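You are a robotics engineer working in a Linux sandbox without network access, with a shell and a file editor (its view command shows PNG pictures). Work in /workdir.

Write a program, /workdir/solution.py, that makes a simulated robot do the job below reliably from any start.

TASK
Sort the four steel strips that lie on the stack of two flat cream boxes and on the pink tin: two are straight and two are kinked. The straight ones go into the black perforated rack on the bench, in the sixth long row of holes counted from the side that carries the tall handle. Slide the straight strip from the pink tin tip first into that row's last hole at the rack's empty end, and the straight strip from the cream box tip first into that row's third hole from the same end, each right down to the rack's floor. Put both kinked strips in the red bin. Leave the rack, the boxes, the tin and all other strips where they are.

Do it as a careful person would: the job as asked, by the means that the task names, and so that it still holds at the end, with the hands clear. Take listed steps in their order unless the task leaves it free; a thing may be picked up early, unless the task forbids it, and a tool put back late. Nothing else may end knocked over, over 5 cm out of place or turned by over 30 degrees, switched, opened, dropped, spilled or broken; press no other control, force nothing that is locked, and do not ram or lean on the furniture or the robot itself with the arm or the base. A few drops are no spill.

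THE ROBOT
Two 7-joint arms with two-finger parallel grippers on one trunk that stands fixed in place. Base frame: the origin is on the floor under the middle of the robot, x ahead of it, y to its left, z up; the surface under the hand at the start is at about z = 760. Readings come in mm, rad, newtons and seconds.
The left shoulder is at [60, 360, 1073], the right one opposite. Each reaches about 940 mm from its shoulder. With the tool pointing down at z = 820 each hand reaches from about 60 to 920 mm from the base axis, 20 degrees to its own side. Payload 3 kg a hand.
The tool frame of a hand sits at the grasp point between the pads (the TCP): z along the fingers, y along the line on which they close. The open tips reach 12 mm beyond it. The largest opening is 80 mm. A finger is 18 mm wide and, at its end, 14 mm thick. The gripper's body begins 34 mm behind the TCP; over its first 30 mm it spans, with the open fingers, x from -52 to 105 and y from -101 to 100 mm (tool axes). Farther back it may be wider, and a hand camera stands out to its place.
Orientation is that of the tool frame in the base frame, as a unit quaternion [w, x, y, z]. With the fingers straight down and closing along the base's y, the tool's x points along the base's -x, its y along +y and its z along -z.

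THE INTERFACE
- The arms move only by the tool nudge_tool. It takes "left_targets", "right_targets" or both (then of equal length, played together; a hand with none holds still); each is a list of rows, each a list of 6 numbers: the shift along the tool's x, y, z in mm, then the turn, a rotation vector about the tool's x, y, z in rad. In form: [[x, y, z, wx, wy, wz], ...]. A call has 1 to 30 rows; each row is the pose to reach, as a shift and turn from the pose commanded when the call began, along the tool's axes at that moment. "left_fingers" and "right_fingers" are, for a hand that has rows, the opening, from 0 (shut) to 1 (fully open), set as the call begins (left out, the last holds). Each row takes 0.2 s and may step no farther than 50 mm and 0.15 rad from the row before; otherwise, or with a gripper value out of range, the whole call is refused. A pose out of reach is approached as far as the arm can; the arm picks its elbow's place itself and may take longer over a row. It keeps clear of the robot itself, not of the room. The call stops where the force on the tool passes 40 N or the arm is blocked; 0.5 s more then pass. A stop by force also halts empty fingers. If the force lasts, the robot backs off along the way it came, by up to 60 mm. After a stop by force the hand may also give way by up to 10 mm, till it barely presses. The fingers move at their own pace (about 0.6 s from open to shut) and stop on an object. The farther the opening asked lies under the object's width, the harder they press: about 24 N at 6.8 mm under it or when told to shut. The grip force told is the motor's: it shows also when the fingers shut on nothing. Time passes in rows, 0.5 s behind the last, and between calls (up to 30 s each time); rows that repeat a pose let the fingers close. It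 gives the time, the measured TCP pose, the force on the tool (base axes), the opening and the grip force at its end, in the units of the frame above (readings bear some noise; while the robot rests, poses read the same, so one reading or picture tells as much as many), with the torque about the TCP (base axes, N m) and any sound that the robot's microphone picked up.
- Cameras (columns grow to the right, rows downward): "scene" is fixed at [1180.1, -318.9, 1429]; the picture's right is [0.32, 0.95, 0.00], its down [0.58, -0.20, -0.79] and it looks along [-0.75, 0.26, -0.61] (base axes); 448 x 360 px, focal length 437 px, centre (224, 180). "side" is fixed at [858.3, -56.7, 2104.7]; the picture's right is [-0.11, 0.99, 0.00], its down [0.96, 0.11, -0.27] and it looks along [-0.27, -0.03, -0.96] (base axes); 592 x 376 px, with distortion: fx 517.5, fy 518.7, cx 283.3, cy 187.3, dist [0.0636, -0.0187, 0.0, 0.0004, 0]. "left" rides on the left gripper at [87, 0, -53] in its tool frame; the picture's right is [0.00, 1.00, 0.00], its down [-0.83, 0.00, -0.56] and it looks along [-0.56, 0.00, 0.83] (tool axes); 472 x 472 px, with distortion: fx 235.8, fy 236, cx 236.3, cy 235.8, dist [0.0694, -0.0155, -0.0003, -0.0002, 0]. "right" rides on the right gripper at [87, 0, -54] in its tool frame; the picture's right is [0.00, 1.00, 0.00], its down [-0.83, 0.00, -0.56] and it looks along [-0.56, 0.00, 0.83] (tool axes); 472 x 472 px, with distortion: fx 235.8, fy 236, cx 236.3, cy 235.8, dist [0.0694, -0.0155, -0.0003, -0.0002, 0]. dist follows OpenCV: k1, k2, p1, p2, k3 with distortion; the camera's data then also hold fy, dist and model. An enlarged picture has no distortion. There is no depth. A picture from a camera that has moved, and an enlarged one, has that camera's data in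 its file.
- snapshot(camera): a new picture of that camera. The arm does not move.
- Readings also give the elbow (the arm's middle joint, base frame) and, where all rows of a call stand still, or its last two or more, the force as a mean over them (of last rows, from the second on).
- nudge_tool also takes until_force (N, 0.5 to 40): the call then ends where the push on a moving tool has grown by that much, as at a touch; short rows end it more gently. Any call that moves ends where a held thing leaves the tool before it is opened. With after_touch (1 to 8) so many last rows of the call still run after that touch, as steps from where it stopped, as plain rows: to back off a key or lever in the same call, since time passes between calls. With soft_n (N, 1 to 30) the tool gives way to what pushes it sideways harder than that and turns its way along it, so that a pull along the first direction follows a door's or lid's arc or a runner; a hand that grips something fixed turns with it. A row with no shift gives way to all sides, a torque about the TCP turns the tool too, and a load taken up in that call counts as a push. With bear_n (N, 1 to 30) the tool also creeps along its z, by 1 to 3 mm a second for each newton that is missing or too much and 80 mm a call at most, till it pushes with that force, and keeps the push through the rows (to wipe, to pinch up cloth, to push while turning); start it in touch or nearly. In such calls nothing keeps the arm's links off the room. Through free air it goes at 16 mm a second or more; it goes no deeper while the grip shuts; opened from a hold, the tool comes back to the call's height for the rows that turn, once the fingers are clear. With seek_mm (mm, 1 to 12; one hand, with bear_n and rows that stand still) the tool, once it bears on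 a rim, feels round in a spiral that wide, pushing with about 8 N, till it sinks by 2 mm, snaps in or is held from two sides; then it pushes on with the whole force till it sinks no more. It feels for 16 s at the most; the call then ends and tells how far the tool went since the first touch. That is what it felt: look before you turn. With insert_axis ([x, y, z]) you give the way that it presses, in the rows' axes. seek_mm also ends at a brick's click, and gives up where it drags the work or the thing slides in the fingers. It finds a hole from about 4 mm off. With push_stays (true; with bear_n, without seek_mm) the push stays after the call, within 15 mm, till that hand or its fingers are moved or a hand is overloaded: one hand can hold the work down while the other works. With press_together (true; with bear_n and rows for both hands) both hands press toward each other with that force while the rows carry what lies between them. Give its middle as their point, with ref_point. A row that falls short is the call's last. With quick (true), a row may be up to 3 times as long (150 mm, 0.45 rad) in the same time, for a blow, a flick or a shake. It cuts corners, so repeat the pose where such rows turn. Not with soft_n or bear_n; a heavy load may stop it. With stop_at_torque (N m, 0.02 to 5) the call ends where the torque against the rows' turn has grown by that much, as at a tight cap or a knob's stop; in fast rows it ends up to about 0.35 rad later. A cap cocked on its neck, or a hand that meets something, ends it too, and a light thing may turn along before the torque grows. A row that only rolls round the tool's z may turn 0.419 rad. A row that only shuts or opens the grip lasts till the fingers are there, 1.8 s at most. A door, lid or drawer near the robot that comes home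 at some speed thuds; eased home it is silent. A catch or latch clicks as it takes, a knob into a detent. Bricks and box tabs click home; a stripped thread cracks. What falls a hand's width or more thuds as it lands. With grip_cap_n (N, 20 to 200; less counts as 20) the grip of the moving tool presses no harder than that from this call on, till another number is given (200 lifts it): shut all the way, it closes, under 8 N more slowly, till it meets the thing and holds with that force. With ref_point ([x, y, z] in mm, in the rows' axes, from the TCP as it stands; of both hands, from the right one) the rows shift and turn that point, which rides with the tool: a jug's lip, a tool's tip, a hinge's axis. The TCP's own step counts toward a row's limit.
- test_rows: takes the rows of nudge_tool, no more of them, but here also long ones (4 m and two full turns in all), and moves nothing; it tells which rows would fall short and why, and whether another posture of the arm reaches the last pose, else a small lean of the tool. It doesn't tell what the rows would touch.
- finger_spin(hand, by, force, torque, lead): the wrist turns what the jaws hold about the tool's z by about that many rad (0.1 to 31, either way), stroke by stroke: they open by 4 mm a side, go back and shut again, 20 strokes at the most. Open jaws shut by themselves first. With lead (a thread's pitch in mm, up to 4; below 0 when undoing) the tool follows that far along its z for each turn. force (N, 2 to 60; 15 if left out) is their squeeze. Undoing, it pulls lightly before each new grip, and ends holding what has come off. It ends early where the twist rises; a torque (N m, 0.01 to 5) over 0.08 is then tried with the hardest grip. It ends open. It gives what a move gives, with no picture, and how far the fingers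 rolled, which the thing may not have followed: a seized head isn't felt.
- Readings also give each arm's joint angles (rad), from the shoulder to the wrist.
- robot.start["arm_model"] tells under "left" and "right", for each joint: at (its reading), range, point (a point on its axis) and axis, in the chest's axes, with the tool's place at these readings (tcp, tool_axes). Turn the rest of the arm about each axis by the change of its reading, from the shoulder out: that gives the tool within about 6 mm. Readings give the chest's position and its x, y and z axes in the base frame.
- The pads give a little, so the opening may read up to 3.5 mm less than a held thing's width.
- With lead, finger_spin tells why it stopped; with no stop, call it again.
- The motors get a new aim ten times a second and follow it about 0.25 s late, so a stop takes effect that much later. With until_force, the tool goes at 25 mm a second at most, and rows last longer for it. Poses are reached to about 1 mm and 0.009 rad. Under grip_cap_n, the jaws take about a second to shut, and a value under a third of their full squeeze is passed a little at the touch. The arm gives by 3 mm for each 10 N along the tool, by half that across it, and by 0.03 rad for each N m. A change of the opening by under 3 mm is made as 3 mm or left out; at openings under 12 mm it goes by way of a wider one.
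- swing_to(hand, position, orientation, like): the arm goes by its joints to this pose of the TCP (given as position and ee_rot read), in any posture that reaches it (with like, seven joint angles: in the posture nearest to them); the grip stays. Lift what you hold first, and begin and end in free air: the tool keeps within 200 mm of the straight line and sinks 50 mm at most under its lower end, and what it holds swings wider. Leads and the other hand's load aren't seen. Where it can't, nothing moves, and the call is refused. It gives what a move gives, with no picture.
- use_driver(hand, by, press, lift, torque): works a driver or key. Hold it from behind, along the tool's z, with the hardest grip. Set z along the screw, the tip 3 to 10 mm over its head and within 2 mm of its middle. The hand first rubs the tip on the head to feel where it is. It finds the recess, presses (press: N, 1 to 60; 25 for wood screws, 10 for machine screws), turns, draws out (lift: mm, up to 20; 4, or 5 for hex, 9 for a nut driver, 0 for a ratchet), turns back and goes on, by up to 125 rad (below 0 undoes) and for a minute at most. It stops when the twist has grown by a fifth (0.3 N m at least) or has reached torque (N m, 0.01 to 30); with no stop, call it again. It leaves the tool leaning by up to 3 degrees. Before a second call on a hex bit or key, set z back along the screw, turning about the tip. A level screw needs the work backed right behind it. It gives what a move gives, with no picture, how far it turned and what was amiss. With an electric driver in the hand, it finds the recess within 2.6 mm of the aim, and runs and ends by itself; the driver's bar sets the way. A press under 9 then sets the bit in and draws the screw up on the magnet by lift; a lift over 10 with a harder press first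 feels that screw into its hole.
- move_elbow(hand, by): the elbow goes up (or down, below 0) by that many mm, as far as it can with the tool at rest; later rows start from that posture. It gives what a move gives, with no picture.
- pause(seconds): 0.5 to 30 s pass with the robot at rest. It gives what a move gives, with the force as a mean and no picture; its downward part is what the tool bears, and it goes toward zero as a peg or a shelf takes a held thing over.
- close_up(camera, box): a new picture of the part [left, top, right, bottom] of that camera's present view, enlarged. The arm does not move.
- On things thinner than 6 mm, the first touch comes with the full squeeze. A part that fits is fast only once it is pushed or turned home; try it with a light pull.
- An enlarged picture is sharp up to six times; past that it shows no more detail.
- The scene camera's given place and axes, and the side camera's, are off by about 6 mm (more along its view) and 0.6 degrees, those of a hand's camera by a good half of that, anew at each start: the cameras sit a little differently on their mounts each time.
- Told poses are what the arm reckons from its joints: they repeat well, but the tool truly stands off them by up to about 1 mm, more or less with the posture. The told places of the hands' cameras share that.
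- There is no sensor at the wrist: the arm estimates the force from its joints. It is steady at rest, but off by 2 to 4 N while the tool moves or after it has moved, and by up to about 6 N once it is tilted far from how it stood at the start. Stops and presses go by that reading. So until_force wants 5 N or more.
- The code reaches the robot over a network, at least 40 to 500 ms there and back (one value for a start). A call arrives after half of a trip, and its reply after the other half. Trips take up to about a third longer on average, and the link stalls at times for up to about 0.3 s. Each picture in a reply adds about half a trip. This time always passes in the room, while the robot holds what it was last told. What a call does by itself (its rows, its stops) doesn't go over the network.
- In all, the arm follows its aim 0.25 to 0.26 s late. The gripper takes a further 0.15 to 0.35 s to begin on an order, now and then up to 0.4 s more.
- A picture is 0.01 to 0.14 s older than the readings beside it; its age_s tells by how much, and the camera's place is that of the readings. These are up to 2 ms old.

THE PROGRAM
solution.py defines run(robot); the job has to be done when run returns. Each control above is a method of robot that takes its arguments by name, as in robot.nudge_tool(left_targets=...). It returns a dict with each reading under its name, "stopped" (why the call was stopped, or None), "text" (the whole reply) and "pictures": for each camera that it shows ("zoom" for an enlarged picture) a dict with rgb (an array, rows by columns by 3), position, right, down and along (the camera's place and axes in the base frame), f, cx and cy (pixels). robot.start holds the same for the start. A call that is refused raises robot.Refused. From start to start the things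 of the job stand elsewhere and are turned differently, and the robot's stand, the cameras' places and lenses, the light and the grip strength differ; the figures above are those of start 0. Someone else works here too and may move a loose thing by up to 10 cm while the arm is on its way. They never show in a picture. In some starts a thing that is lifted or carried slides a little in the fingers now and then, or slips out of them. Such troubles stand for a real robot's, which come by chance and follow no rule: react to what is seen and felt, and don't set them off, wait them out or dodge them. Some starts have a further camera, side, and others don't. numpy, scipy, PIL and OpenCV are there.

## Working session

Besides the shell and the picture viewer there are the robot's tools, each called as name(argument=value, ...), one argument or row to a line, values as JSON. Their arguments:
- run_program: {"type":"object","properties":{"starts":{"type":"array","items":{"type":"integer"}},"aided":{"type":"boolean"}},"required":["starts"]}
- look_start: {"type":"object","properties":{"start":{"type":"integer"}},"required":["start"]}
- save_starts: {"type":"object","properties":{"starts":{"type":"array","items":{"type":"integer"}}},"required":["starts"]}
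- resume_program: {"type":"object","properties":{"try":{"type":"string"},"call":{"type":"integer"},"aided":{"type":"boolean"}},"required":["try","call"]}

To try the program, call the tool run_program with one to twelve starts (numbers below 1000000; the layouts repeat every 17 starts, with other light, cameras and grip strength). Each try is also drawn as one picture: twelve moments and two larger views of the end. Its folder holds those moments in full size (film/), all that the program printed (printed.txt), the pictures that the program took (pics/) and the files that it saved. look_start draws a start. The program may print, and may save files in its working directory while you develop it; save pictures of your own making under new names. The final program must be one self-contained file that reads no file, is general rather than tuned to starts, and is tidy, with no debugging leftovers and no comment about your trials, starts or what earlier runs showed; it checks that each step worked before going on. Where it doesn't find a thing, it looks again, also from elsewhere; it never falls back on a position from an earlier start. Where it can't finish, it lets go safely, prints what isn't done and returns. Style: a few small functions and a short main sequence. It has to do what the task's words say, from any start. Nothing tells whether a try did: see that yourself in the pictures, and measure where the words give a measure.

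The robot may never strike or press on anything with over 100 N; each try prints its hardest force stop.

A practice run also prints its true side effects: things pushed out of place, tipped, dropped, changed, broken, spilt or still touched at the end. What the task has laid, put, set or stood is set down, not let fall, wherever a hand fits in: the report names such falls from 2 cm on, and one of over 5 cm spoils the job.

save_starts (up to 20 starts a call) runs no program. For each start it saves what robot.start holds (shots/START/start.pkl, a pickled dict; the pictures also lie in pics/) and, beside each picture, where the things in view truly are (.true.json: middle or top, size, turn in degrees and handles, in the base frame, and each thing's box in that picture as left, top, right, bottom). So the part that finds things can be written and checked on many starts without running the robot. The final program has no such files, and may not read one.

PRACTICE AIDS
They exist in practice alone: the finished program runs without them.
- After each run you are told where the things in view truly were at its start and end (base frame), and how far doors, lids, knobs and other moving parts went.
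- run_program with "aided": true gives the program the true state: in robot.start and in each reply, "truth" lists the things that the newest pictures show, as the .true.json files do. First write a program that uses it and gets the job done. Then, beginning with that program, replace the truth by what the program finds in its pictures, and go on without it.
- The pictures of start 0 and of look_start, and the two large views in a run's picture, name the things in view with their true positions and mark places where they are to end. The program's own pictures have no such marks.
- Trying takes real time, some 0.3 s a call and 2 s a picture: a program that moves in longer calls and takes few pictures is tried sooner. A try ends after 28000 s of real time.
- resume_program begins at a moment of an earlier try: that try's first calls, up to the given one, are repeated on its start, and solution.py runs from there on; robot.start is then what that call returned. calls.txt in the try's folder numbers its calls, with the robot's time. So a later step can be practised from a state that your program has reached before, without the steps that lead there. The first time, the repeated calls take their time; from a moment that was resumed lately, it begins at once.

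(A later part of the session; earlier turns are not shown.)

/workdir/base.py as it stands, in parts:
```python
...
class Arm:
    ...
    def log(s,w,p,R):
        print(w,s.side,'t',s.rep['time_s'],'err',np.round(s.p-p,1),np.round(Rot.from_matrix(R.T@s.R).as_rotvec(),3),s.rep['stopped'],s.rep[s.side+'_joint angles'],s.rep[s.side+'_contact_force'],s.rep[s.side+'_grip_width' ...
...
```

run_program(
  starts=[1,2,3,4,5,6,7,8],
  aided=true,
)

```text
start 1: the program ran to its end; ended at 121 s after 85 calls; force stops 0; side effects: none; picture: runs/006_start1/film.png
truly, at the start (base frame, mm): steel strip middle [567.0, -10.0, 877.0], turned 0.0 degrees; rack hole 48 in row 6 top [817.0, -29.0, 790.0], turned -88.0 degrees; steel strip middle [484.0, 245.0, 857.0], turned 0.0 degrees; rack hole 46 in row 6 top [816.0, -2.0, 790.0], turned -88.0 degrees; kinked reject strip middle [484.0, 95.0, 857.0], turned 0.0 degrees; red reject bin middle [544.0, -273.0, 822.0], turned 173.0 degrees; kinked reject strip middle [484.0, 165.0, 857.0], turned 0.0 degrees; lid middle [570.0, 0.0, 867.0], turned -90.0 degrees; flat packing box middle [560.0, 230.0, 832.0], turned -90.0 degrees; perforated coating rack middle [796.0, 284.0, 1189.0], turned -88.0 degrees; tea tin middle [570.0, 0.0, 816.0], turned -90.0 degrees; flat packing box middle [560.0, 230.0, 784.0], turned -90.0 degrees; steel strip middle [817.0, 430.0, 841.0], turned 32.0 degrees; steel strip middle [822.0, 441.0, 841.0], turned 92.0 degrees; steel strip middle [834.0, 421.0, 841.0], turned 92.0 degrees; steel strip middle [840.0, 412.0, 841.0], turned 152.0 degrees
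truly, at the end (base frame, mm): steel strip middle [816.0, -31.0, 842.0], turned 51.0 degrees; rack hole 48 in row 6 top [817.0, -29.0, 790.0], turned -88.0 degrees; steel strip middle [820.0, 2.0, 841.0], turned -130.0 degrees; rack hole 46 in row 6 top [816.0, -2.0, 790.0], turned -88.0 degrees; kinked reject strip middle [547.0, -281.0, 765.0], turned -1.0 degrees; red reject bin middle [544.0, -273.0, 822.0], turned 173.0 degrees; kinked reject strip middle [546.0, -279.0, 768.0], turned -19.0 degrees; lid middle [570.0, 0.0, 867.0], turned -90.0 degrees; tea tin middle [570.0, 0.0, 816.0], turned -90.0 degrees; steel strip middle [786.0, -204.0, 761.0], turned 57.0 degrees; steel strip middle [795.0, -166.0, 761.0], turned 49.0 degrees; steel strip middle [809.0, -201.0, 761.0], turned 64.0 degrees; steel strip middle [800.0, -137.0, 761.0], turned 36.0 degrees; steel strip middle [842.0, -196.0, 761.0], turned 70.0 degrees
273.0, 822.0], 173.0)
swing right t 94.5 err [ 0.4 -0.9  0.1] [0. 0. 0.] None [0.894, 0.485, 0.01, 1.665, 0.171, 1.131, 0.822] [0.0, 0.1, -0.8] 20.3 []
SEEN [484. 165. 857.] {'name': 'kinked reject strip', 'centre': [484.0, 165.0, 857.0], 'size': [105.0, 26.0, 3.0], 'yaw': 0.0, 'tilt': 0, 'foot_top_z': [856.0, 858.0]}
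move right t 96.8 err [-1.   1.5 -0.3] [-0. -0. -0.] None [0.899, 0.6, 0.026, 1.669, 0.178, 1.005, 0.81] [-0.1, -1.1, 0.4] 32.0 []
SEEN {'name': 'kinked reject strip', 'centre': [484.0, 165.0, 857.0], 'size': [105.0, 26.0, 3.0], 'yaw': 0.0, 'tilt': 0, 'foot_top_z': [856.0, 858.0]}
move right t 98.7 err [0.1 0.4 0.1] [-0. -0.  0.] None [0.895, 0.649, 0.028, 1.672, 0.182, 0.956, 0.805] [0.1, 1.1, 0.0] 32.0 []
move right t 100.7 err [0.2 0.1 0. ] [-0.  0.  0.] None [0.89, 0.649, 0.031, 1.67, 0.188, 0.96, 0.799] [-0.2, 0.6, 0.2] 3.1 []
HELD shut [-45.2 -11.   -7.8] [484.0, 164.0, 857.0] 0.0 0 [856.0, 859.0] 3.1 31.9 ([544.0, -273.0, 822.0], 173.0)
move right t 103.7 err [-0.1 -1.  -0.7] [ 0. -0. -0.] None [0.881, 0.445, 0.037, 1.569, 0.155, 1.258, 0.852] [-0.5, 1.4, -1.0] 3.1 []
HELD lift [-45.1 -10.2  -9.1] [484.0, 164.0, 1018.0] 0.0 10 [1014.0, 1022.0] 3.1 32.2 ([544.0, -273.0, 822.0], 173.0)
swing right t 107.1 err [ 0.1  1.3 -0.2] [-0. -0.  0.] None [0.164, 0.136, -0.016, 1.85, 0.072, 1.635, 0.138] [-0.6, 0.7, -1.3] 3.1 []
HELD swing [-44.8 -10.2  -9.1] [588.0, -282.0, 1059.0] 0.0 20 [1040.0, 1077.0] 3.1 31.9 ([544.0, -273.0, 822.0], 173.0)
swing right t 110.2 err [ 0.3  0.1 -0.2] [-0. -0. -0.] None [0.164, 0.136, -0.014, 2.138, 0.133, 1.342, 0.211] [0.7, 0.6, -1.3] 3.1 []
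HELD above [-44.9 -10.4  -9.3] [549.0, -284.0, 953.0] -7.0 20 [934.0, 972.0] 3.1 32.4 ([544.0, -273.0, 822.0], 173.0)
move right t 113.2 err [-0.3 -0.1 -0.3] [-0.  0. -0.] None [0.162, 0.375, -0.005, 2.19, 0.152, 1.054, 0.171] [0.1, 0.5, -0.6] 3.1 []
move right t 115.6 err [-0.5 -0.2  0.6] [-0.  0. -0.] None [0.162, 0.442, -0.002, 2.185, 0.157, 0.995, 0.162] [0.2, 1.3, 1.0] 3.1 []
HELD down [-44.5 -10.2  -9.5] [548.0, -284.0, 794.0] -7.0 20 [775.0, 813.0] 3.1 32.1 ([544.0, -273.0, 822.0], 173.0)
move right t 118.0 err [ 0.1 -0.1  0.2] [-0. -0. -0.] None [0.162, 0.44, -0.002, 2.185, 0.157, 0.995, 0.162] [0.1, 1.4, 1.0] 20.3 []
move right t 120.6 err [0.5 0.9 0.1] [-0. -0. -0.] None [0.157, 0.108, -0.005, 2.119, 0.129, 1.389, 0.22] [0.2, 0.8, -2.5] 20.3 []
HELD left [-137.9   -6.8  173.7] [546.0, -279.0, 768.0] -19.0 14 [763.0, 773.0] 20.3 0.0 ([544.0, -273.0, 822.0], 173.0)

start 2: the program ran to its end; ended at 110 s after 85 calls; force stops 0; side effects: none; picture: runs/006_start2/film.png
truly, at the start (base frame, mm): steel strip middle [567.0, -10.0, 877.0], turned 0.0 degrees; rack hole 48 in row 6 top [817.0, -29.0, 790.0], turned -88.0 degrees; steel strip middle [484.0, 245.0, 857.0], turned 0.0 degrees; rack hole 46 in row 6 top [816.0, -2.0, 790.0], turned -88.0 degrees; kinked reject strip middle [484.0, 95.0, 857.0], turned 0.0 degrees; red reject bin middle [609.0, -239.0, 822.0], turned 25.0 degrees; kinked reject strip middle [484.0, 165.0, 857.0], turned 0.0 degrees; lid middle [570.0, 0.0, 867.0], turned -90.0 degrees; perforated coating rack middle [796.0, 284.0, 1189.0], turned -88.0 degrees; tea tin middle [570.0, 0.0, 816.0], turned -90.0 degrees; flat packing box middle [560.0, 230.0, 832.0], turned -90.0 degrees; steel strip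 middle [817.0, 430.0, 841.0], turned 32.0 degrees; flat packing box middle [560.0, 230.0, 784.0], turned -90.0 degrees; steel strip middle [822.0, 441.0, 841.0], turned 92.0 degrees; steel strip middle [834.0, 421.0, 841.0], turned 92.0 degrees; steel strip middle [840.0, 412.0, 841.0], turned 152.0 degrees
truly, at the end (base frame, mm): steel strip middle [822.0, -28.0, 841.0], turned -178.0 degrees; rack hole 48 in row 6 top [817.0, -29.0, 790.0], turned -88.0 degrees; steel strip middle [818.0, 2.0, 842.0], turned -131.0 degrees; rack hole 46 in row 6 top [816.0, -2.0, 790.0], turned -88.0 degrees; kinked reject strip middle [614.0, -230.0, 765.0], turned -23.0 degrees; red reject bin middle [609.0, -239.0, 822.0], turned 25.0 degrees; kinked reject strip middle [612.0, -246.0, 766.0], turned -3.0 degrees; lid middle [570.0, 0.0, 867.0], turned -90.0 degrees; tea tin middle [570.0, 0.0, 816.0], turned -90.0 degrees; steel strip middle [786.0, -204.0, 761.0], turned 57.0 degrees; steel strip middle [795.0, -166.0, 761.0], turned 49.0 degrees; steel strip middle [809.0, -201.0, 761.0], turned 64.0 degrees; steel strip middle [800.0, -137.0, 761.0], turned 36.0 degrees; steel strip middle [842.0, -196.0, 761.0], turned 70.0 degrees; steel strip middle [896.0, -244.0, 761.0], turned -8.0 degrees; steel strip middle [890.0, -123.0, 761.0], turned 11.0 degrees
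.0], 25.0)
swing right t 86.6 err [ 0.1 -0.2  0.1] [-0.  0.  0.] None [0.883, 0.485, 0.023, 1.669, 0.173, 1.122, 0.824] [-0.1, -0.8, -0.3] 20.2 []
SEEN [484. 165. 857.] {'name': 'kinked reject strip', 'centre': [484.0, 165.0, 857.0], 'size': [105.0, 26.0, 3.0], 'yaw': 0.0, 'tilt': 0, 'foot_top_z': [856.0, 858.0]}
move right t 89.1 err [-0.3 -0.1 -0.3] [-0.  0. -0.] None [0.888, 0.6, 0.035, 1.669, 0.175, 1.009, 0.81] [-0.9, -1.4, 0.5] 32.2 []
SEEN {'name': 'kinked reject strip', 'centre': [484.0, 165.0, 857.0], 'size': [105.0, 26.0, 3.0], 'yaw': 0.0, 'tilt': 0, 'foot_top_z': [856.0, 858.0]}
move right t 90.5 err [0.9 0.2 0.3] [ 0. -0.  0.] None [0.89, 0.651, 0.035, 1.665, 0.173, 0.963, 0.813] [0.1, -1.1, 0.2] 32.2 []
move right t 92.3 err [-0.2 -0.4  0. ] [ 0. -0.  0.] None [0.89, 0.649, 0.035, 1.67, 0.173, 0.96, 0.812] [-0.3, -1.6, 0.2] 3.1 []
HELD shut [-45.7  -9.4  -7.5] [484.0, 165.0, 857.0] 0.0 0 [856.0, 859.0] 3.1 41.1 ([609.0, -239.0, 822.0], 25.0)
move right t 95.0 err [ 0.6 -1.  -0.8] [-0.  0. -0.] None [0.871, 0.445, 0.047, 1.567, 0.155, 1.26, 0.85] [-1.2, -0.8, -0.1] 3.1 []
HELD lift [-45.8 -10.3  -7.6] [485.0, 164.0, 1016.0] 0.0 0 [1015.0, 1018.0] 3.1 40.8 ([609.0, -239.0, 822.0], 25.0)
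swing right t 98.0 err [ 0.   1.  -0.6] [-0. -0. -0.] None [0.185, 0.363, -0.002, 1.534, 0.091, 1.726, 0.173] [-1.9, -2.8, 0.1] 3.1 []
HELD swing [-45.6 -10.1  -7.9] [653.0, -248.0, 1057.0] 0.0 16 [1041.0, 1073.0] 3.1 40.7 ([609.0, -239.0, 822.0], 25.0)
swing right t 100.5 err [-0.3 -0.2 -0.3] [-0. -0. -0.] None [0.201, 0.332, 0.037, 1.857, -0.101, 1.433, -0.161] [-1.5, -1.7, -0.2] 3.1 []
HELD above [-46.1 -10.5  -7.9] [619.0, -246.0, 951.0] 25.0 16 [935.0, 967.0] 3.1 41.0 ([609.0, -239.0, 822.0], 25.0)
move right t 103.1 err [-0.1  0.1  0.2] [0. 0. 0.] None [0.204, 0.539, 0.031, 1.908, -0.124, 1.178, -0.124] [-1.5, -2.4, -0.2] 3.1 []
move right t 105.4 err [ 0.3 -0.4  0.6] [-0.  0. -0.] None [0.225, 0.6, 0.005, 1.897, -0.106, 1.129, -0.138] [-1.0, -0.9, -0.5] 3.1 []
HELD down [-46.1 -10.1  -7. ] [619.0, -246.0, 791.0] 25.0 16 [775.0, 807.0] 3.1 41.3 ([609.0, -239.0, 822.0], 25.0)
move right t 107.2 err [ 0.   0.  -0.3] [0. 0. 0.] None [0.225, 0.6, 0.005, 1.897, -0.106, 1.129, -0.138] [-1.2, -0.8, -0.2] 20.2 []
move right t 109.6 err [-0.4  0.3 -0.2] [ 0. -0.  0.] None [0.225, 0.305, 0.014, 1.841, -0.099, 1.471, -0.162] [-2.3, -1.6, 0.0] 20.2 []
HELD left [-136.1   -7.1  176.8] [612.0, -246.0, 766.0] -3.0 11 [760.0, 771.0] 20.2 0.1 ([609.0, -239.0, 822.0], 25.0)

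start 3: the program crashed; ended at 29 s after 24 calls; force stops 0; side effects: none; picture: runs/006_start3/film.png
truly, at the start (base frame, mm): steel strip middle [517.0, 40.0, 877.0], turned 0.0 degrees; rack hole 48 in row 6 top [767.0, 21.0, 790.0], turned -88.0 degrees; steel strip middle [434.0, 295.0, 857.0], turned 0.0 degrees; rack hole 46 in row 6 top [766.0, 48.0, 790.0], turned -88.0 degrees; kinked reject strip middle [434.0, 145.0, 857.0], turned 0.0 degrees; red reject bin middle [516.0, -327.0, 822.0], turned -102.0 degrees; kinked reject strip middle [434.0, 215.0, 857.0], turned 0.0 degrees; lid middle [520.0, 50.0, 867.0], turned -90.0 degrees; flat packing box middle [510.0, 280.0, 832.0], turned -90.0 degrees; perforated coating rack middle [746.0, 334.0, 1189.0], turned -88.0 degrees; tea tin middle [520.0, 50.0, 816.0], turned -90.0 degrees; flat packing box middle [510.0, 280.0, 784.0], turned -90.0 degrees; steel strip middle [736.0, -154.0, 761.0], turned 57.0 degrees; steel strip middle [767.0, 480.0, 841.0], turned 32.0 degrees; steel strip middle [745.0, -116.0, 761.0], turned 49.0 degrees; steel strip middle [790.0, 462.0, 841.0], turned 152.0 degrees
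truly, at the end (base frame, mm): steel strip middle [773.0, 25.0, 841.0], turned -145.0 degrees; rack hole 48 in row 6 top [767.0, 21.0, 790.0], turned -88.0 degrees; steel strip middle [434.0, 295.0, 857.0], turned 0.0 degrees; rack hole 46 in row 6 top [766.0, 48.0, 790.0], turned -88.0 degrees; kinked reject strip middle [434.0, 145.0, 857.0], turned 0.0 degrees; red reject bin middle [516.0, -327.0, 822.0], turned -102.0 degrees; kinked reject strip middle [434.0, 215.0, 857.0], turned 0.0 degrees; steel strip middle [750.0, -87.0, 761.0], turned 36.0 degrees; lid middle [520.0, 50.0, 867.0], turned -90.0 degrees; steel strip middle [745.0, -116.0, 761.0], turned 49.0 degrees; steel strip middle [840.0, -73.0, 761.0], turned 11.0 degrees; steel strip middle [874.0, 70.0, 765.0], turned -96.0 degrees; steel strip middle [759.0, -151.0, 761.0], turned 64.0 degrees; steel strip middle [878.0, 78.0, 767.0], turned -99.0 degrees; steel strip middle [792.0, -146.0, 761.0], turned 70.0 degrees; steel strip middle [883.0, 69.0, 766.0], turned -113.0 degrees
t 17.5 err [ 0.1 -0.4 -0.1] [ 0. -0.  0.] None [0.45, 0.728, 0.056, 1.517, 0.525, 0.368, -0.831] [2.0, -2.4, -0.7] 3.1 []
move right t 18.7 err [-0.2  0.1  0.4] [-0.  0.  0.] None [0.45, 0.728, 0.056, 1.513, 0.524, 0.38, -0.826] [2.3, -1.9, -0.6] 3.1 []
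HELD hover [32.1  0.3 42.7] [765.0, 20.0, 891.0] -147.0 89 [839.0, 943.0] 3.1 21.0 ([516.0, -327.0, 822.0], -102.0)
move right t 21.5 err [-0.1  0.  -0.5] [ 0. -0.  0.] None [0.428, 0.808, 0.096, 1.504, 0.541, 0.3, -0.873] [4.0, -2.6, -0.2] 3.1 []
HELD in [31.3  0.1 42.2] [766.0, 20.0, 845.0] -116.0 89 [792.0, 897.0] 3.1 21.2 ([516.0, -327.0, 822.0], -102.0)
move right t 24.1 err [ 0.1 -0.2  7.1] [0. 0. 0.] stopped in row 9 (right hand): the force on the tool changed by as much as was asked; the commanded pose now lies on the row's line, as far along as the tool got [0.426, 0.813, 0.098, 1.503, 0.539, 0.297, -0.874] [2.4, -3.0, 0.2] 3.1 []
HELD floor [31.5  0.4 42.7] [766.0, 20.0, 842.0] -130.0 89 [790.0, 894.0] 3.1 21.1 ([516.0, -327.0, 822.0], -102.0)
move right t 26.0 err [0.  0.1 0. ] [0. 0. 0.] None [0.426, 0.813, 0.098, 1.503, 0.539, 0.298, -0.873] [2.5, -2.8, -0.4] 20.3 []
move right t 27.2 err [ 0.2 -0.4  0.4] [ 0. -0. -0.] None [0.386, 0.637, 0.117, 1.674, 0.555, 0.307, -0.897] [2.4, -2.8, 0.6] 20.3 []
HELD left [ 25.6  -1.1 108.7] [773.0, 25.0, 841.0] -145.0 77 [790.0, 892.0] 20.3 0.0 ([516.0, -327.0, 822.0], -102.0)
move right t 28.4 err [ 0.5  0.6 -0.6] [-0.  0.  0.] None [0.421, 0.517, 0.058, 1.655, 0.478, 0.445, -0.787] [2.0, -1.9, 0.7] 20.3 []
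Traceback (most recent call last):
  File "solution.py", line 75, in run
    swing(c+[-80,0,100],G)
    ~~~~~^^^^^^^^^^^^^^^^^
  File "solution.py", line 59, in swing
    R.swing(p,Q,posture(robot.start,'right',p,Q)[0])
    ~~~~~~~^^^^^^^^^^^^^^^^^^^^^^^^^^^^^^^^^^^^^^^^^
  File "solution.py", line 19, in swing
    s.take(s.r.swing_to(hand=s.side,position=list(map(float,p)),orientation=R2q(R),**kw)); s.cp,s.cR=s.p,s.R
           ~~~~~~~~~~~~^^^^^^^^^^^^^^^^^^^^^^^^^^^^^^^^^^^^^^^^^^^^^^^^^^^^^^^^^^^^^^^^^
Refused: it found no way there; nothing moved

start 4: the program crashed; ended at 30 s after 24 calls; force stops 0; side effects: none; picture: runs/006_start4/film.png
truly, at the start (base frame, mm): steel strip middle [517.0, 40.0, 877.0], turned 0.0 degrees; rack hole 48 in row 6 top [767.0, 21.0, 790.0], turned -88.0 degrees; steel strip middle [434.0, 295.0, 857.0], turned 0.0 degrees; rack hole 46 in row 6 top [766.0, 48.0, 790.0], turned -88.0 degrees; kinked reject strip middle [434.0, 145.0, 857.0], turned 0.0 degrees; red reject bin middle [498.0, -329.0, 822.0], turned -20.0 degrees; kinked reject strip middle [434.0, 215.0, 857.0], turned 0.0 degrees; perforated coating rack middle [746.0, 334.0, 1189.0], turned -88.0 degrees; flat packing box middle [510.0, 280.0, 832.0], turned -90.0 degrees; lid middle [520.0, 50.0, 867.0], turned -90.0 degrees; flat packing box middle [510.0, 280.0, 784.0], turned -90.0 degrees; steel strip middle [767.0, 480.0, 841.0], turned 32.0 degrees; tea tin middle [520.0, 50.0, 816.0], turned -90.0 degrees; steel strip middle [772.0, 491.0, 841.0], turned 92.0 degrees; steel strip middle [784.0, 471.0, 841.0], turned 92.0 degrees; steel strip middle [790.0, 462.0, 841.0], turned 152.0 degrees
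truly, at the end (base frame, mm): steel strip middle [769.0, 23.0, 842.0], turned 120.0 degrees; rack hole 48 in row 6 top [767.0, 21.0, 790.0], turned -88.0 degrees; steel strip middle [434.0, 295.0, 857.0], turned 0.0 degrees; rack hole 46 in row 6 top [766.0, 48.0, 790.0], turned -88.0 degrees; kinked reject strip middle [434.0, 145.0, 857.0], turned 0.0 degrees; red reject bin middle [498.0, -329.0, 822.0], turned -20.0 degrees; kinked reject strip middle [434.0, 215.0, 857.0], turned 0.0 degrees; steel strip middle [750.0, -87.0, 761.0], turned 36.0 degrees; lid middle [520.0, 50.0, 867.0], turned -90.0 degrees; steel strip middle [745.0, -116.0, 761.0], turned 49.0 degrees; steel strip middle [840.0, -73.0, 761.0], turned 11.0 degrees; steel strip middle [874.0, 70.0, 765.0], turned -96.0 degrees; steel strip middle [759.0, -151.0, 761.0], turned 64.0 degrees; steel strip middle [878.0, 78.0, 767.0], turned -99.0 degrees; steel strip middle [883.0, 69.0, 766.0], turned -113.0 degrees; steel strip middle [792.0, -146.0, 761.0], turned 70.0 degrees
ove right t 18.0 err [-0.1  0.3 -0.1] [0. 0. 0.] None [0.468, 0.728, 0.037, 1.515, 0.524, 0.372, -0.817] [0.0, 2.4, 1.0] 1.0 []
move right t 18.9 err [-0.2  0.5  1. ] [-0.  0.  0.] None [0.454, 0.728, 0.052, 1.513, 0.532, 0.377, -0.834] [0.9, 2.2, 1.6] 1.0 []
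HELD hover [27.7 -0.8 44.1] [769.0, 23.0, 893.0] -170.0 90 [841.0, 945.0] 1.0 42.4 ([498.0, -329.0, 822.0], -20.0)
move right t 21.9 err [ 0.5 -0.9 -1.4] [ 0. -0.  0.] None [0.424, 0.81, 0.099, 1.504, 0.555, 0.297, -0.89] [1.7, 2.5, -0.3] 1.0 []
HELD in [27.8  0.2 43.5] [769.0, 22.0, 845.0] 24.0 90 [793.0, 897.0] 1.0 42.5 ([498.0, -329.0, 822.0], -20.0)
move right t 24.6 err [ 0.5 -0.1  6.3] [-0.  0.  0.] stopped in row 9 (right hand): the force on the tool changed by as much as was asked; the commanded pose now lies on the row's line, as far along as the tool got [0.426, 0.817, 0.096, 1.496, 0.55, 0.305, -0.881] [1.1, 1.9, 0.3] 1.0 []
HELD floor [27.9  0.1 44.3] [769.0, 23.0, 842.0] -121.0 90 [790.0, 894.0] 1.0 42.3 ([498.0, -329.0, 822.0], -20.0)
move right t 27.1 err [ 0.   0.  -0.1] [-0. -0. -0.] None [0.426, 0.817, 0.096, 1.496, 0.55, 0.305, -0.881] [1.0, 2.1, -0.2] 20.0 []
move right t 28.1 err [-0.9  1.  -0.8] [0. 0. 0.] None [0.389, 0.639, 0.113, 1.672, 0.565, 0.311, -0.904] [0.4, 1.8, 0.0] 20.0 []
HELD left [ 27.5  -1.3 103.4] [769.0, 23.0, 842.0] 120.0 90 [790.0, 894.0] 20.0 0.1 ([498.0, -329.0, 822.0], -20.0)
move right t 29.7 err [ 0.  -0.4  0.1] [-0.  0.  0.] None [0.422, 0.517, 0.056, 1.656, 0.489, 0.449, -0.796] [-1.2, 0.9, -0.8] 20.0 []
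Traceback (most recent call last):
  File "solution.py", line 75, in run
    swing(c+[-80,0,100],G)
    ~~~~~^^^^^^^^^^^^^^^^^
  File "solution.py", line 59, in swing
    R.swing(p,Q,posture(robot.start,'right',p,Q)[0])
    ~~~~~~~^^^^^^^^^^^^^^^^^^^^^^^^^^^^^^^^^^^^^^^^^
  File "solution.py", line 19, in swing
    s.take(s.r.swing_to(hand=s.side,position=list(map(float,p)),orientation=R2q(R),**kw)); s.cp,s.cR=s.p,s.R
           ~~~~~~~~~~~~^^^^^^^^^^^^^^^^^^^^^^^^^^^^^^^^^^^^^^^^^^^^^^^^^^^^^^^^^^^^^^^^^
Refused: it found no way there; nothing moved

start 5: the program ran to its end; ended at 112 s after 85 calls; force stops 0; side effects: none; picture: runs/006_start5/film.png
truly, at the start (base frame, mm): steel strip middle [567.0, -10.0, 877.0], turned 0.0 degrees; rack hole 48 in row 6 top [817.0, -29.0, 790.0], turned -88.0 degrees; steel strip middle [484.0, 245.0, 857.0], turned 0.0 degrees; rack hole 46 in row 6 top [816.0, -2.0, 790.0], turned -88.0 degrees; kinked reject strip middle [484.0, 95.0, 857.0], turned 0.0 degrees; red reject bin middle [515.0, -278.0, 822.0], turned -98.0 degrees; kinked reject strip middle [484.0, 165.0, 857.0], turned 0.0 degrees; flat packing box middle [560.0, 230.0, 832.0], turned -90.0 degrees; flat packing box middle [560.0, 230.0, 784.0], turned -90.0 degrees; lid middle [570.0, 0.0, 867.0], turned -90.0 degrees; perforated coating rack middle [796.0, 284.0, 1189.0], turned -88.0 degrees; tea tin middle [570.0, 0.0, 816.0], turned -90.0 degrees
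truly, at the end (base frame, mm): steel strip middle [815.0, -33.0, 842.0], turned 76.0 degrees; rack hole 48 in row 6 top [817.0, -29.0, 790.0], turned -88.0 degrees; steel strip middle [821.0, -1.0, 842.0], turned -176.0 degrees; rack hole 46 in row 6 top [816.0, -2.0, 790.0], turned -88.0 degrees; kinked reject strip middle [513.0, -269.0, 765.0], turned 31.0 degrees; red reject bin middle [515.0, -278.0, 822.0], turned -98.0 degrees; kinked reject strip middle [504.0, -262.0, 765.0], turned 31.0 degrees; lid middle [570.0, 0.0, 867.0], turned -90.0 degrees; tea tin middle [570.0, 0.0, 816.0], turned -90.0 degrees; steel strip middle [786.0, -204.0, 761.0], turned 57.0 degrees; steel strip middle [809.0, -201.0, 761.0], turned 64.0 degrees; steel strip middle [795.0, -166.0, 761.0], turned 49.0 degrees; steel strip middle [800.0, -137.0, 761.0], turned 36.0 degrees; steel strip middle [842.0, -196.0, 761.0], turned 70.0 degrees
ing right t 87.2 err [-0.7  0.  -0.2] [-0. -0. -0.] None [0.885, 0.483, 0.024, 1.672, 0.169, 1.121, 0.82] [-0.2, -0.3, -0.6] 19.7 []
SEEN [484. 165. 857.] {'name': 'kinked reject strip', 'centre': [484.0, 165.0, 857.0], 'size': [105.0, 26.0, 3.0], 'yaw': 0.0, 'tilt': 0, 'foot_top_z': [856.0, 858.0]}
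move right t 89.0 err [-0.1 -0.4  0.6] [ 0. -0. -0.] None [0.888, 0.6, 0.035, 1.667, 0.173, 1.012, 0.813] [1.6, -0.8, 0.2] 31.7 []
SEEN {'name': 'kinked reject strip', 'centre': [484.0, 165.0, 857.0], 'size': [105.0, 26.0, 3.0], 'yaw': 0.0, 'tilt': 0, 'foot_top_z': [856.0, 858.0]}
move right t 90.7 err [ 1.   0.2 -0.3] [0. 0. 0.] None [0.887, 0.653, 0.037, 1.665, 0.176, 0.962, 0.813] [0.0, -1.0, 0.7] 31.7 []
move right t 92.5 err [ 0.3 -0.3 -0.2] [ 0.  0. -0.] None [0.887, 0.651, 0.038, 1.667, 0.175, 0.963, 0.806] [0.2, -1.2, 0.6] 3.1 []
HELD shut [-45.1  -9.8  -7.8] [484.0, 165.0, 857.0] 0.0 0 [856.0, 858.0] 3.1 38.9 ([515.0, -278.0, 822.0], -98.0)
move right t 95.2 err [-0.5 -0.5  0. ] [ 0. -0.  0.] None [0.874, 0.445, 0.045, 1.566, 0.152, 1.264, 0.859] [0.9, -0.5, -0.8] 3.1 []
HELD lift [-44.9  -9.5  -7.4] [483.0, 165.0, 1017.0] 0.0 0 [1016.0, 1019.0] 3.1 39.1 ([515.0, -278.0, 822.0], -98.0)
swing right t 98.3 err [ 0.4  1.2 -0.2] [-0. -0.  0.] None [0.192, 0.049, -0.044, 1.962, 0.072, 1.614, 0.134] [-0.6, -0.6, 1.5] 3.1 []
HELD swing [-45.5 -10.1  -7.3] [559.0, -287.0, 1057.0] 0.0 16 [1042.0, 1073.0] 3.1 39.7 ([515.0, -278.0, 822.0], -98.0)
swing right t 101.7 err [ 0.3  0.4 -0.2] [-0. -0. -0.] None [0.229, -0.023, 0.021, 2.384, -0.524, 1.047, -0.855] [1.6, -0.7, 0.8] 3.1 []
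HELD above [-46.7  -9.9  -8.1] [526.0, -272.0, 951.0] 82.0 16 [936.0, 967.0] 3.1 39.2 ([515.0, -278.0, 822.0], -98.0)
move right t 104.3 err [ 0.4 -0.4  0.2] [ 0. -0.  0.] None [0.218, 0.265, -0.007, 2.405, -0.679, 0.771, -0.653] [2.5, 0.5, 2.5] 3.1 []
move right t 106.6 err [ 0.3 -0.1  0.2] [ 0. -0.  0.] None [0.223, 0.346, -0.019, 2.388, -0.721, 0.721, -0.602] [2.1, -0.3, 1.8] 3.1 []
HELD down [-46.   -9.8  -8.3] [526.0, -273.0, 792.0] 82.0 16 [777.0, 807.0] 3.1 38.7 ([515.0, -278.0, 822.0], -98.0)
move right t 108.7 err [-0.1  0.  -0.4] [-0.  0. -0.] None [0.225, 0.349, -0.019, 2.382, -0.723, 0.73, -0.599] [2.4, -0.5, 1.6] 20.2 []
move right t 111.5 err [-0.4 -0.5  0.6] [-0. -0. -0.] None [0.22, -0.063, 0.031, 2.374, -0.504, 1.087, -0.885] [2.5, -1.5, 1.1] 20.2 []
HELD left [-145.1    2.4  174. ] [513.0, -269.0, 765.0] 31.0 180 [764.0, 766.0] 20.2 0.1 ([515.0, -278.0, 822.0], -98.0)

start 6: the program ran to its end; ended at 111 s after 85 calls; force stops 0; side effects: none; picture: runs/006_start6/film.png
truly, at the start (base frame, mm): steel strip middle [567.0, -10.0, 877.0], turned 0.0 degrees; rack hole 48 in row 6 top [817.0, -29.0, 790.0], turned -88.0 degrees; steel strip middle [484.0, 245.0, 857.0], turned 0.0 degrees; rack hole 46 in row 6 top [816.0, -3.0, 790.0], turned -88.0 degrees; kinked reject strip middle [484.0, 95.0, 857.0], turned 0.0 degrees; red reject bin middle [535.0, -262.0, 822.0], turned -115.0 degrees; kinked reject strip middle [484.0, 165.0, 857.0], turned 0.0 degrees; flat packing box middle [560.0, 230.0, 832.0], turned -90.0 degrees; lid middle [570.0, 0.0, 867.0], turned -90.0 degrees; perforated coating rack middle [796.0, 284.0, 1189.0], turned -88.0 degrees; flat packing box middle [560.0, 230.0, 784.0], turned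 -90.0 degrees; tea tin middle [570.0, 0.0, 816.0], turned -90.0 degrees
truly, at the end (base frame, mm): steel strip middle [816.0, -35.0, 841.0], turned 72.0 degrees; rack hole 48 in row 6 top [817.0, -29.0, 790.0], turned -88.0 degrees; steel strip middle [821.0, 0.0, 841.0], turned -137.0 degrees; rack hole 46 in row 6 top [816.0, -3.0, 790.0], turned -88.0 degrees; kinked reject strip middle [526.0, -253.0, 765.0], turned 65.0 degrees; red reject bin middle [535.0, -262.0, 822.0], turned -115.0 degrees; kinked reject strip middle [538.0, -267.0, 767.0], turned 18.0 degrees; lid middle [570.0, 0.0, 867.0], turned -90.0 degrees; tea tin middle [570.0, 0.0, 816.0], turned -90.0 degrees; steel strip middle [786.0, -204.0, 761.0], turned 57.0 degrees; steel strip middle [795.0, -166.0, 761.0], turned 49.0 degrees; steel strip middle [809.0, -201.0, 761.0], turned 64.0 degrees; steel strip middle [800.0, -138.0, 761.0], turned 36.0 degrees; steel strip middle [842.0, -196.0, 761.0], turned 70.0 degrees; steel strip middle [896.0, -244.0, 761.0], turned -8.0 degrees
, -115.0)
swing right t 87.7 err [ 0.2 -0.1  0.4] [-0.  0.  0.] None [0.899, 0.485, 0.005, 1.667, 0.18, 1.126, 0.817] [0.5, -0.2, 0.1] 20.1 []
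SEEN [484. 165. 857.] {'name': 'kinked reject strip', 'centre': [484.0, 165.0, 857.0], 'size': [105.0, 26.0, 3.0], 'yaw': 0.0, 'tilt': 0, 'foot_top_z': [856.0, 858.0]}
move right t 89.5 err [-0.4  0.3 -0.2] [-0.  0. -0.] None [0.901, 0.6, 0.019, 1.669, 0.185, 1.009, 0.808] [0.2, -0.3, -0.2] 32.0 []
SEEN {'name': 'kinked reject strip', 'centre': [484.0, 165.0, 857.0], 'size': [105.0, 26.0, 3.0], 'yaw': 0.0, 'tilt': 0, 'foot_top_z': [856.0, 858.0]}
move right t 91.1 err [ 0.1 -0.3 -0.3] [-0.  0. -0.] None [0.897, 0.649, 0.024, 1.672, 0.188, 0.958, 0.798] [-0.8, -0.3, 1.8] 32.0 []
move right t 93.0 err [ 0.2 -0.1 -0.1] [0. 0. 0.] None [0.901, 0.651, 0.021, 1.665, 0.183, 0.967, 0.805] [-0.1, -0.1, 0.4] 3.1 []
HELD shut [-45.2  -9.8  -7.7] [484.0, 165.0, 857.0] 0.0 0 [856.0, 859.0] 3.1 44.3 ([535.0, -262.0, 822.0], -115.0)
move right t 95.7 err [-1.1 -0.6 -0.4] [0. 0. 0.] None [0.89, 0.447, 0.028, 1.564, 0.157, 1.269, 0.859] [-0.5, 0.0, -0.4] 3.1 []
HELD lift [-45.2 -10.3  -9. ] [483.0, 164.0, 1018.0] 0.0 0 [1016.0, 1019.0] 3.1 44.8 ([535.0, -262.0, 822.0], -115.0)
swing right t 98.2 err [ 0.1 -0.8 -0.3] [ 0.  0. -0.] None [0.175, 0.117, -0.007, 1.874, 0.079, 1.634, 0.15] [0.2, 0.4, 0.0] 3.1 []
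HELD swing [-45.1 -10.4  -8.6] [579.0, -273.0, 1058.0] 0.0 16 [1042.0, 1074.0] 3.1 45.4 ([535.0, -262.0, 822.0], -115.0)
swing right t 100.7 err [-0.  -0.3 -0.7] [-0.  0.  0.] None [0.208, 0.072, 0.063, 2.248, -0.4, 1.187, -0.641] [-0.9, 1.4, -0.6] 3.1 []
HELD above [-45.1  -9.8  -6.6] [546.0, -262.0, 950.0] 65.0 20 [933.0, 968.0] 3.1 44.9 ([535.0, -262.0, 822.0], -115.0)
move right t 103.5 err [-0.5  0.9  0.8] [0. 0. 0.] None [0.255, 0.33, -0.007, 2.283, -0.476, 0.911, -0.517] [-0.2, -0.5, 0.0] 3.1 []
move right t 105.7 err [ 1.  -0.8 -0.4] [-0.  0.  0.] None [0.255, 0.407, -0.016, 2.267, -0.499, 0.855, -0.489] [0.1, -0.3, 0.2] 3.1 []
HELD down [-45.6  -9.6  -6.7] [547.0, -262.0, 790.0] 65.0 21 [772.0, 808.0] 3.1 45.1 ([535.0, -262.0, 822.0], -115.0)
move right t 107.9 err [0.  0.3 0.1] [ 0. -0. -0.] None [0.253, 0.405, -0.014, 2.271, -0.499, 0.85, -0.496] [0.2, 0.1, -0.4] 20.1 []
move right t 110.6 err [-0.8  0.7 -0.1] [0. 0. 0.] None [0.251, 0.037, 0.024, 2.236, -0.389, 1.23, -0.658] [-0.8, 0.4, -0.8] 20.1 []
HELD left [-133.4   -5.3  177. ] [538.0, -267.0, 767.0] 18.0 6 [762.0, 772.0] 20.1 0.1 ([535.0, -262.0, 822.0], -115.0)

start 7: the program ran to its end; ended at 101 s after 85 calls; force stops 0; side effects: none; picture: runs/006_start7/film.png
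truly, at the start (base frame, mm): steel strip middle [517.0, -60.0, 877.0], turned 0.0 degrees; rack hole 48 in row 6 top [767.0, -79.0, 790.0], turned -88.0 degrees; steel strip middle [434.0, 195.0, 857.0], turned 0.0 degrees; rack hole 46 in row 6 top [766.0, -53.0, 790.0], turned -88.0 degrees; kinked reject strip middle [434.0, 45.0, 857.0], turned 0.0 degrees; red reject bin middle [486.0, -460.0, 822.0], turned 90.0 degrees; kinked reject strip middle [434.0, 115.0, 857.0], turned 0.0 degrees; flat packing box middle [510.0, 180.0, 832.0], turned -90.0 degrees; flat packing box middle [510.0, 180.0, 784.0], turned -90.0 degrees; perforated coating rack middle [746.0, 234.0, 1189.0], turned -88.0 degrees; lid middle [520.0, -50.0, 867.0], turned -90.0 degrees; tea tin middle [520.0, -50.0, 816.0], turned -90.0 degrees; steel strip middle [767.0, 380.0, 841.0], turned 32.0 degrees; steel strip middle [772.0, 391.0, 841.0], turned 92.0 degrees; steel strip middle [785.0, 371.0, 841.0], turned 92.0 degrees; steel strip middle [790.0, 361.0, 841.0], turned 152.0 degrees
truly, at the end (base frame, mm): steel strip middle [765.0, -83.0, 841.0], turned 50.0 degrees; rack hole 48 in row 6 top [767.0, -79.0, 790.0], turned -88.0 degrees; steel strip middle [765.0, -56.0, 842.0], turned 49.0 degrees; rack hole 46 in row 6 top [766.0, -53.0, 790.0], turned -88.0 degrees; kinked reject strip middle [492.0, -464.0, 765.0], turned 51.0 degrees; red reject bin middle [486.0, -460.0, 822.0], turned 90.0 degrees; kinked reject strip middle [485.0, -457.0, 766.0], turned 50.0 degrees; steel strip middle [736.0, -254.0, 761.0], turned 57.0 degrees; steel strip middle [759.0, -251.0, 761.0], turned 64.0 degrees; steel strip middle [745.0, -216.0, 761.0], turned 49.0 degrees
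ng right t 80.3 err [-0.6  0.   0. ] [-0.  0. -0.] None [0.935, 0.284, -0.014, 1.977, 0.204, 1.016, 0.801] [0.3, -0.5, -0.3] 20.2 []
SEEN [434. 115. 857.] {'name': 'kinked reject strip', 'centre': [434.0, 115.0, 857.0], 'size': [105.0, 26.0, 3.0], 'yaw': 0.0, 'tilt': 0, 'foot_top_z': [856.0, 858.0]}
move right t 81.3 err [0.5 0.2 0.7] [-0.  0. -0.] None [0.932, 0.414, 0.003, 1.977, 0.22, 0.888, 0.784] [-0.9, 0.4, -1.7] 32.0 []
SEEN {'name': 'kinked reject strip', 'centre': [434.0, 115.0, 857.0], 'size': [105.0, 26.0, 3.0], 'yaw': 0.0, 'tilt': 0, 'foot_top_z': [856.0, 858.0]}
move right t 82.8 err [ 0.3 -0.6 -0.4] [ 0. -0.  0.] None [0.934, 0.471, 0.007, 1.977, 0.216, 0.836, 0.782] [-3.1, 0.7, -1.6] 32.0 []
move right t 84.6 err [-0.3 -0.2 -0.5] [-0. -0. -0.] None [0.929, 0.468, 0.012, 1.986, 0.227, 0.824, 0.773] [-2.3, 0.9, -1.5] 3.2 []
HELD shut [-45.6 -10.9  -8.1] [434.0, 114.0, 857.0] 0.0 1 [855.0, 859.0] 3.2 42.0 ([486.0, -460.0, 822.0], 90.0)
move right t 87.0 err [0.  1.  0.6] [-0. -0. -0.] None [0.915, 0.23, 0.016, 1.885, 0.182, 1.157, 0.845] [-2.3, -0.2, -2.0] 3.2 []
HELD lift [-45.3 -11.1  -8. ] [434.0, 115.0, 1018.0] 0.0 1 [1016.0, 1020.0] 3.2 42.4 ([486.0, -460.0, 822.0], 90.0)
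swing right t 89.7 err [-0.4 -0.4  0.1] [ 0. -0.  0.] None [-0.04, -0.031, -0.148, 2.059, -0.093, 1.592, -0.164] [-1.4, 1.0, -1.4] 3.2 []
HELD swing [-45.  -10.5  -7.7] [529.0, -471.0, 1058.0] 0.0 16 [1042.0, 1074.0] 3.2 41.6 ([486.0, -460.0, 822.0], 90.0)
swing right t 92.1 err [-0.3  0.3 -0.1] [-0.  0.  0.] None [-0.18, -0.148, -0.014, 2.569, -0.735, 0.766, -1.208] [-2.1, 0.8, -0.2] 3.2 []
HELD above [-44.3 -10.1  -7.9] [496.0, -455.0, 952.0] 90.0 16 [936.0, 968.0] 3.2 41.8 ([486.0, -460.0, 822.0], 90.0)
move right t 94.6 err [0.5 0.  0.6] [ 0.  0. -0.] None [-0.199, 0.201, -0.052, 2.532, -1.072, 0.532, -0.848] [-2.9, 1.2, -0.6] 3.2 []
move right t 96.8 err [-0.5  0.1 -0.3] [ 0. -0. -0.] None [-0.188, 0.293, -0.073, 2.503, -1.162, 0.494, -0.749] [-2.8, -0.7, -0.5] 3.2 []
HELD down [-44.3  -9.6  -8. ] [495.0, -455.0, 792.0] 90.0 16 [776.0, 808.0] 3.2 42.2 ([486.0, -460.0, 822.0], 90.0)
move right t 98.6 err [-0.1 -0.1  0. ] [0. 0. 0.] None [-0.188, 0.293, -0.073, 2.503, -1.161, 0.494, -0.749] [-2.8, -0.6, -0.5] 20.2 []
move right t 101.2 err [ 0.2 -0.5 -0.4] [ 0. -0. -0.] None [-0.169, -0.19, -0.019, 2.56, -0.702, 0.805, -1.257] [-3.0, 2.4, -1.8] 20.2 []
HELD left [-134.    -6.   178.6] [492.0, -464.0, 765.0] 51.0 0 [764.0, 766.0] 20.2 0.0 ([486.0, -460.0, 822.0], 90.0)

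start 8: the program ran to its end; ended at 104 s after 85 calls; force stops 0; side effects: none; picture: runs/006_start8/film.png
truly, at the start (base frame, mm): steel strip middle [567.0, -60.0, 877.0], turned 0.0 degrees; rack hole 48 in row 6 top [817.0, -79.0, 790.0], turned -88.0 degrees; steel strip middle [484.0, 195.0, 857.0], turned 0.0 degrees; rack hole 46 in row 6 top [816.0, -53.0, 790.0], turned -88.0 degrees; kinked reject strip middle [484.0, 45.0, 857.0], turned 0.0 degrees; red reject bin middle [623.0, -299.0, 822.0], turned 101.0 degrees; kinked reject strip middle [484.0, 115.0, 857.0], turned 0.0 degrees; flat packing box middle [560.0, 180.0, 832.0], turned -90.0 degrees; flat packing box middle [560.0, 180.0, 784.0], turned -90.0 degrees; lid middle [570.0, -50.0, 867.0], turned -90.0 degrees; perforated coating rack middle [796.0, 234.0, 1189.0], turned -88.0 degrees; tea tin middle [570.0, -50.0, 816.0], turned -90.0 degrees
truly, at the end (base frame, mm): steel strip middle [823.0, -79.0, 841.0], turned 175.0 degrees; rack hole 48 in row 6 top [817.0, -79.0, 790.0], turned -88.0 degrees; steel strip middle [819.0, -47.0, 841.0], turned -123.0 degrees; rack hole 46 in row 6 top [816.0, -53.0, 790.0], turned -88.0 degrees; kinked reject strip middle [623.0, -294.0, 765.0], turned 56.0 degrees; red reject bin middle [623.0, -299.0, 822.0], turned 101.0 degrees; kinked reject strip middle [610.0, -301.0, 766.0], turned 98.0 degrees; steel strip middle [786.0, -254.0, 761.0], turned 57.0 degrees; steel strip middle [809.0, -251.0, 761.0], turned 64.0 degrees; steel strip middle [795.0, -216.0, 761.0], turned 49.0 degrees; lid middle [570.0, -50.0, 867.0], turned -90.0 degrees; steel strip middle [800.0, -188.0, 761.0], turned 36.0 degrees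; steel strip middle [842.0, -246.0, 761.0], turned 70.0 degrees; tea tin middle [570.0, -50.0, 816.0], turned -90.0 degrees; steel strip middle [896.0, -294.0, 761.0], turned -8.0 degrees; steel strip middle [890.0, -174.0, 761.0], turned 11.0 degrees
.0, 822.0], 101.0)
swing right t 81.2 err [-0.1  0.   0.1] [0. 0. 0.] None [0.836, 0.375, 0.023, 1.838, 0.171, 1.077, 0.766] [0.7, 0.5, -0.5] 20.1 []
SEEN [484. 115. 857.] {'name': 'kinked reject strip', 'centre': [484.0, 115.0, 857.0], 'size': [105.0, 26.0, 3.0], 'yaw': 0.0, 'tilt': 0, 'foot_top_z': [856.0, 858.0]}
move right t 82.8 err [ 0.2  0.4 -0.1] [-0. -0.  0.] None [0.841, 0.49, 0.033, 1.85, 0.175, 0.937, 0.761] [-0.5, 2.0, -1.5] 32.0 []
SEEN {'name': 'kinked reject strip', 'centre': [484.0, 115.0, 857.0], 'size': [105.0, 26.0, 3.0], 'yaw': 0.0, 'tilt': 0, 'foot_top_z': [856.0, 858.0]}
move right t 84.0 err [ 0.2  0.  -0.2] [0. 0. 0.] None [0.836, 0.546, 0.038, 1.848, 0.182, 0.894, 0.749] [1.2, 1.4, -2.4] 32.0 []
move right t 85.8 err [0.2 0.  0. ] [-0.  0. -0.] None [0.833, 0.545, 0.044, 1.852, 0.187, 0.888, 0.737] [1.2, 1.4, -2.4] 3.0 []
HELD shut [-45.1 -10.3  -7.8] [484.0, 115.0, 857.0] 0.0 0 [856.0, 859.0] 3.0 29.0 ([623.0, -299.0, 822.0], 101.0)
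move right t 88.3 err [-0.6 -0.2  0. ] [ 0.  0. -0.] None [0.822, 0.323, 0.047, 1.749, 0.154, 1.211, 0.799] [-0.4, 0.4, -0.2] 3.0 []
HELD lift [-45.  -10.1  -7.6] [483.0, 115.0, 1017.0] 0.0 0 [1016.0, 1019.0] 3.0 28.9 ([623.0, -299.0, 822.0], 101.0)
swing right t 91.2 err [0.2 1.1 0. ] [0. 0. 0.] None [0.098, 0.382, -0.003, 1.499, 0.044, 1.745, 0.091] [2.0, 2.8, -2.0] 3.0 []
HELD swing [-45.3  -9.1  -8.2] [667.0, -307.0, 1058.0] 0.0 24 [1037.0, 1079.0] 3.0 29.5 ([623.0, -299.0, 822.0], 101.0)
swing right t 94.7 err [ 0.2 -0.1  0.1] [-0. -0. -0.] None [0.119, 0.208, 0.038, 2.11, -0.641, 0.915, -1.185] [-2.2, 0.5, -1.8] 1.0 []
HELD above [-45.6  -0.2 -10.5] [622.0, -292.0, 954.0] 101.0 91 [921.0, 987.0] 1.0 28.8 ([623.0, -299.0, 822.0], 101.0)
move right t 97.2 err [0.  0.2 0.4] [-0. -0. -0.] None [0.136, 0.461, -0.009, 2.107, -0.792, 0.709, -0.988] [-1.0, 0.6, -1.0] 1.0 []
move right t 99.4 err [-0.1 -0.2 -0.4] [-0. -0. -0.] None [0.145, 0.531, -0.024, 2.087, -0.827, 0.667, -0.941] [0.0, 1.1, -0.1] 1.0 []
HELD down [-45.4  -0.5 -11. ] [622.0, -292.0, 794.0] 101.0 91 [761.0, 827.0] 1.0 29.3 ([623.0, -299.0, 822.0], 101.0)
move right t 101.3 err [0.  0.1 0. ] [0. 0. 0.] None [0.148, 0.531, -0.028, 2.086, -0.833, 0.67, -0.934] [0.2, 1.7, -0.3] 19.8 []
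move right t 103.8 err [-0.7 -0.1 -0.5] [-0.  0. -0.] None [0.117, 0.175, 0.045, 2.105, -0.628, 0.951, -1.206] [-0.5, 1.1, -1.9] 19.8 []
HELD left [-137.6   12.   175.3] [610.0, -301.0, 766.0] 98.0 178 [764.0, 769.0] 19.8 0.1 ([623.0, -299.0, 822.0], 101.0)
```

```bash
cd /workdir; cat > sumlog.py <<'E'
import re,sys,glob
for d in sys.argv[1:]:
    f=glob.glob(d+'/**/log.txt',recursive=True) or [d+'/printed.txt']
    out=[];last=None;lastb=None
    for l in open(f[0]):
        if l.startswith('HELD'):
            tag=l.split()[1]
            v=[float(x) for x in re.findall(r'-?\d+\.?\d*',l)]
            if len(v)<12: out.append(tag+':NONE'); continue
            cur=v[:3]+[v[10]]
            if tag=='shut': out.append('| w%.1f f%.0f'%(v[10],v[11]))
            elif tag!='left' and (max(abs(a-b) for a,b in zip(cur,last))>2.2 or abs(cur[3]-last[3])>.8): out.append(f'{tag}:{last}->{cur} tilt{v[7]}')
            last=cur
            if len(v)>12:
                if lastb and lastb!=v[12:]: out.append(f'BIN {tag} {lastb}->{v[12:]}')
                lastb=v[12:]
        if 'Refused' in l or 'REFUSED' in l: out.append(l.strip()[:60])
    print(d[5:],' '.join(out))
E
python3 sumlog.py runs/006*
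```

```text
006_start1 | w3.5 f32 swing:[31.3, 0.5, 41.8, 3.5]->[31.9, 0.0, 41.0, 1.2] tilt90.0 | w3.5 f32 | w3.1 f32 above:[-44.8, -10.1, -7.4, 3.1]->[-47.7, 0.3, 0.4, 1.2] tilt93.0 | w3.1 f32
006_start2 | w3.1 f41 | w3.1 f41 | w3.1 f42 | w3.1 f41
006_start3 | w3.5 f21 raise Refused(got["refused"]) Refused: it found no way there; nothing moved
006_start4 | w3.0 f43 swing:[30.0, -0.3, 42.7, 3.0]->[27.3, 0.2, 44.0, 1.0] tilt90.0 raise Refused(got["refused"]) Refused: it found no way there; nothing moved
006_start5 | w3.1 f39 | w3.1 f39 floor:[30.7, 1.0, 42.5, 2.9]->[29.3, 0.6, 43.7, 1.2] tilt90.0 | w2.9 f39 | w3.1 f39
006_start6 | w3.1 f45 | w3.1 f46 hover:[30.2, 1.0, 42.5, 3.1]->[29.3, 0.3, 42.8, 1.0] tilt90.0 | w3.1 f45 swing:[-45.2, -10.2, -7.4, 3.1]->[-46.6, -9.6, -4.6, 2.7] tilt22.0 above:[-46.6, -9.6, -4.6, 2.7]->[-48.3, -0.5, 5.8, 1.0] tilt88.0 down:[-48.3, -0.5, 5.8, 1.0]->[-48.3, 0.1, 0.4, 1.0] tilt89.0 | w3.1 f44
006_start7 | w3.2 f42 | w3.2 f42 | w3.2 f42 | w3.2 f42
006_start8 | w3.3 f29 | w3.3 f29 | w3.0 f29 | w3.0 f29 above:[-45.3, -9.1, -8.2, 3.0]->[-45.6, -0.2, -10.5, 1.0] tilt91.0
```

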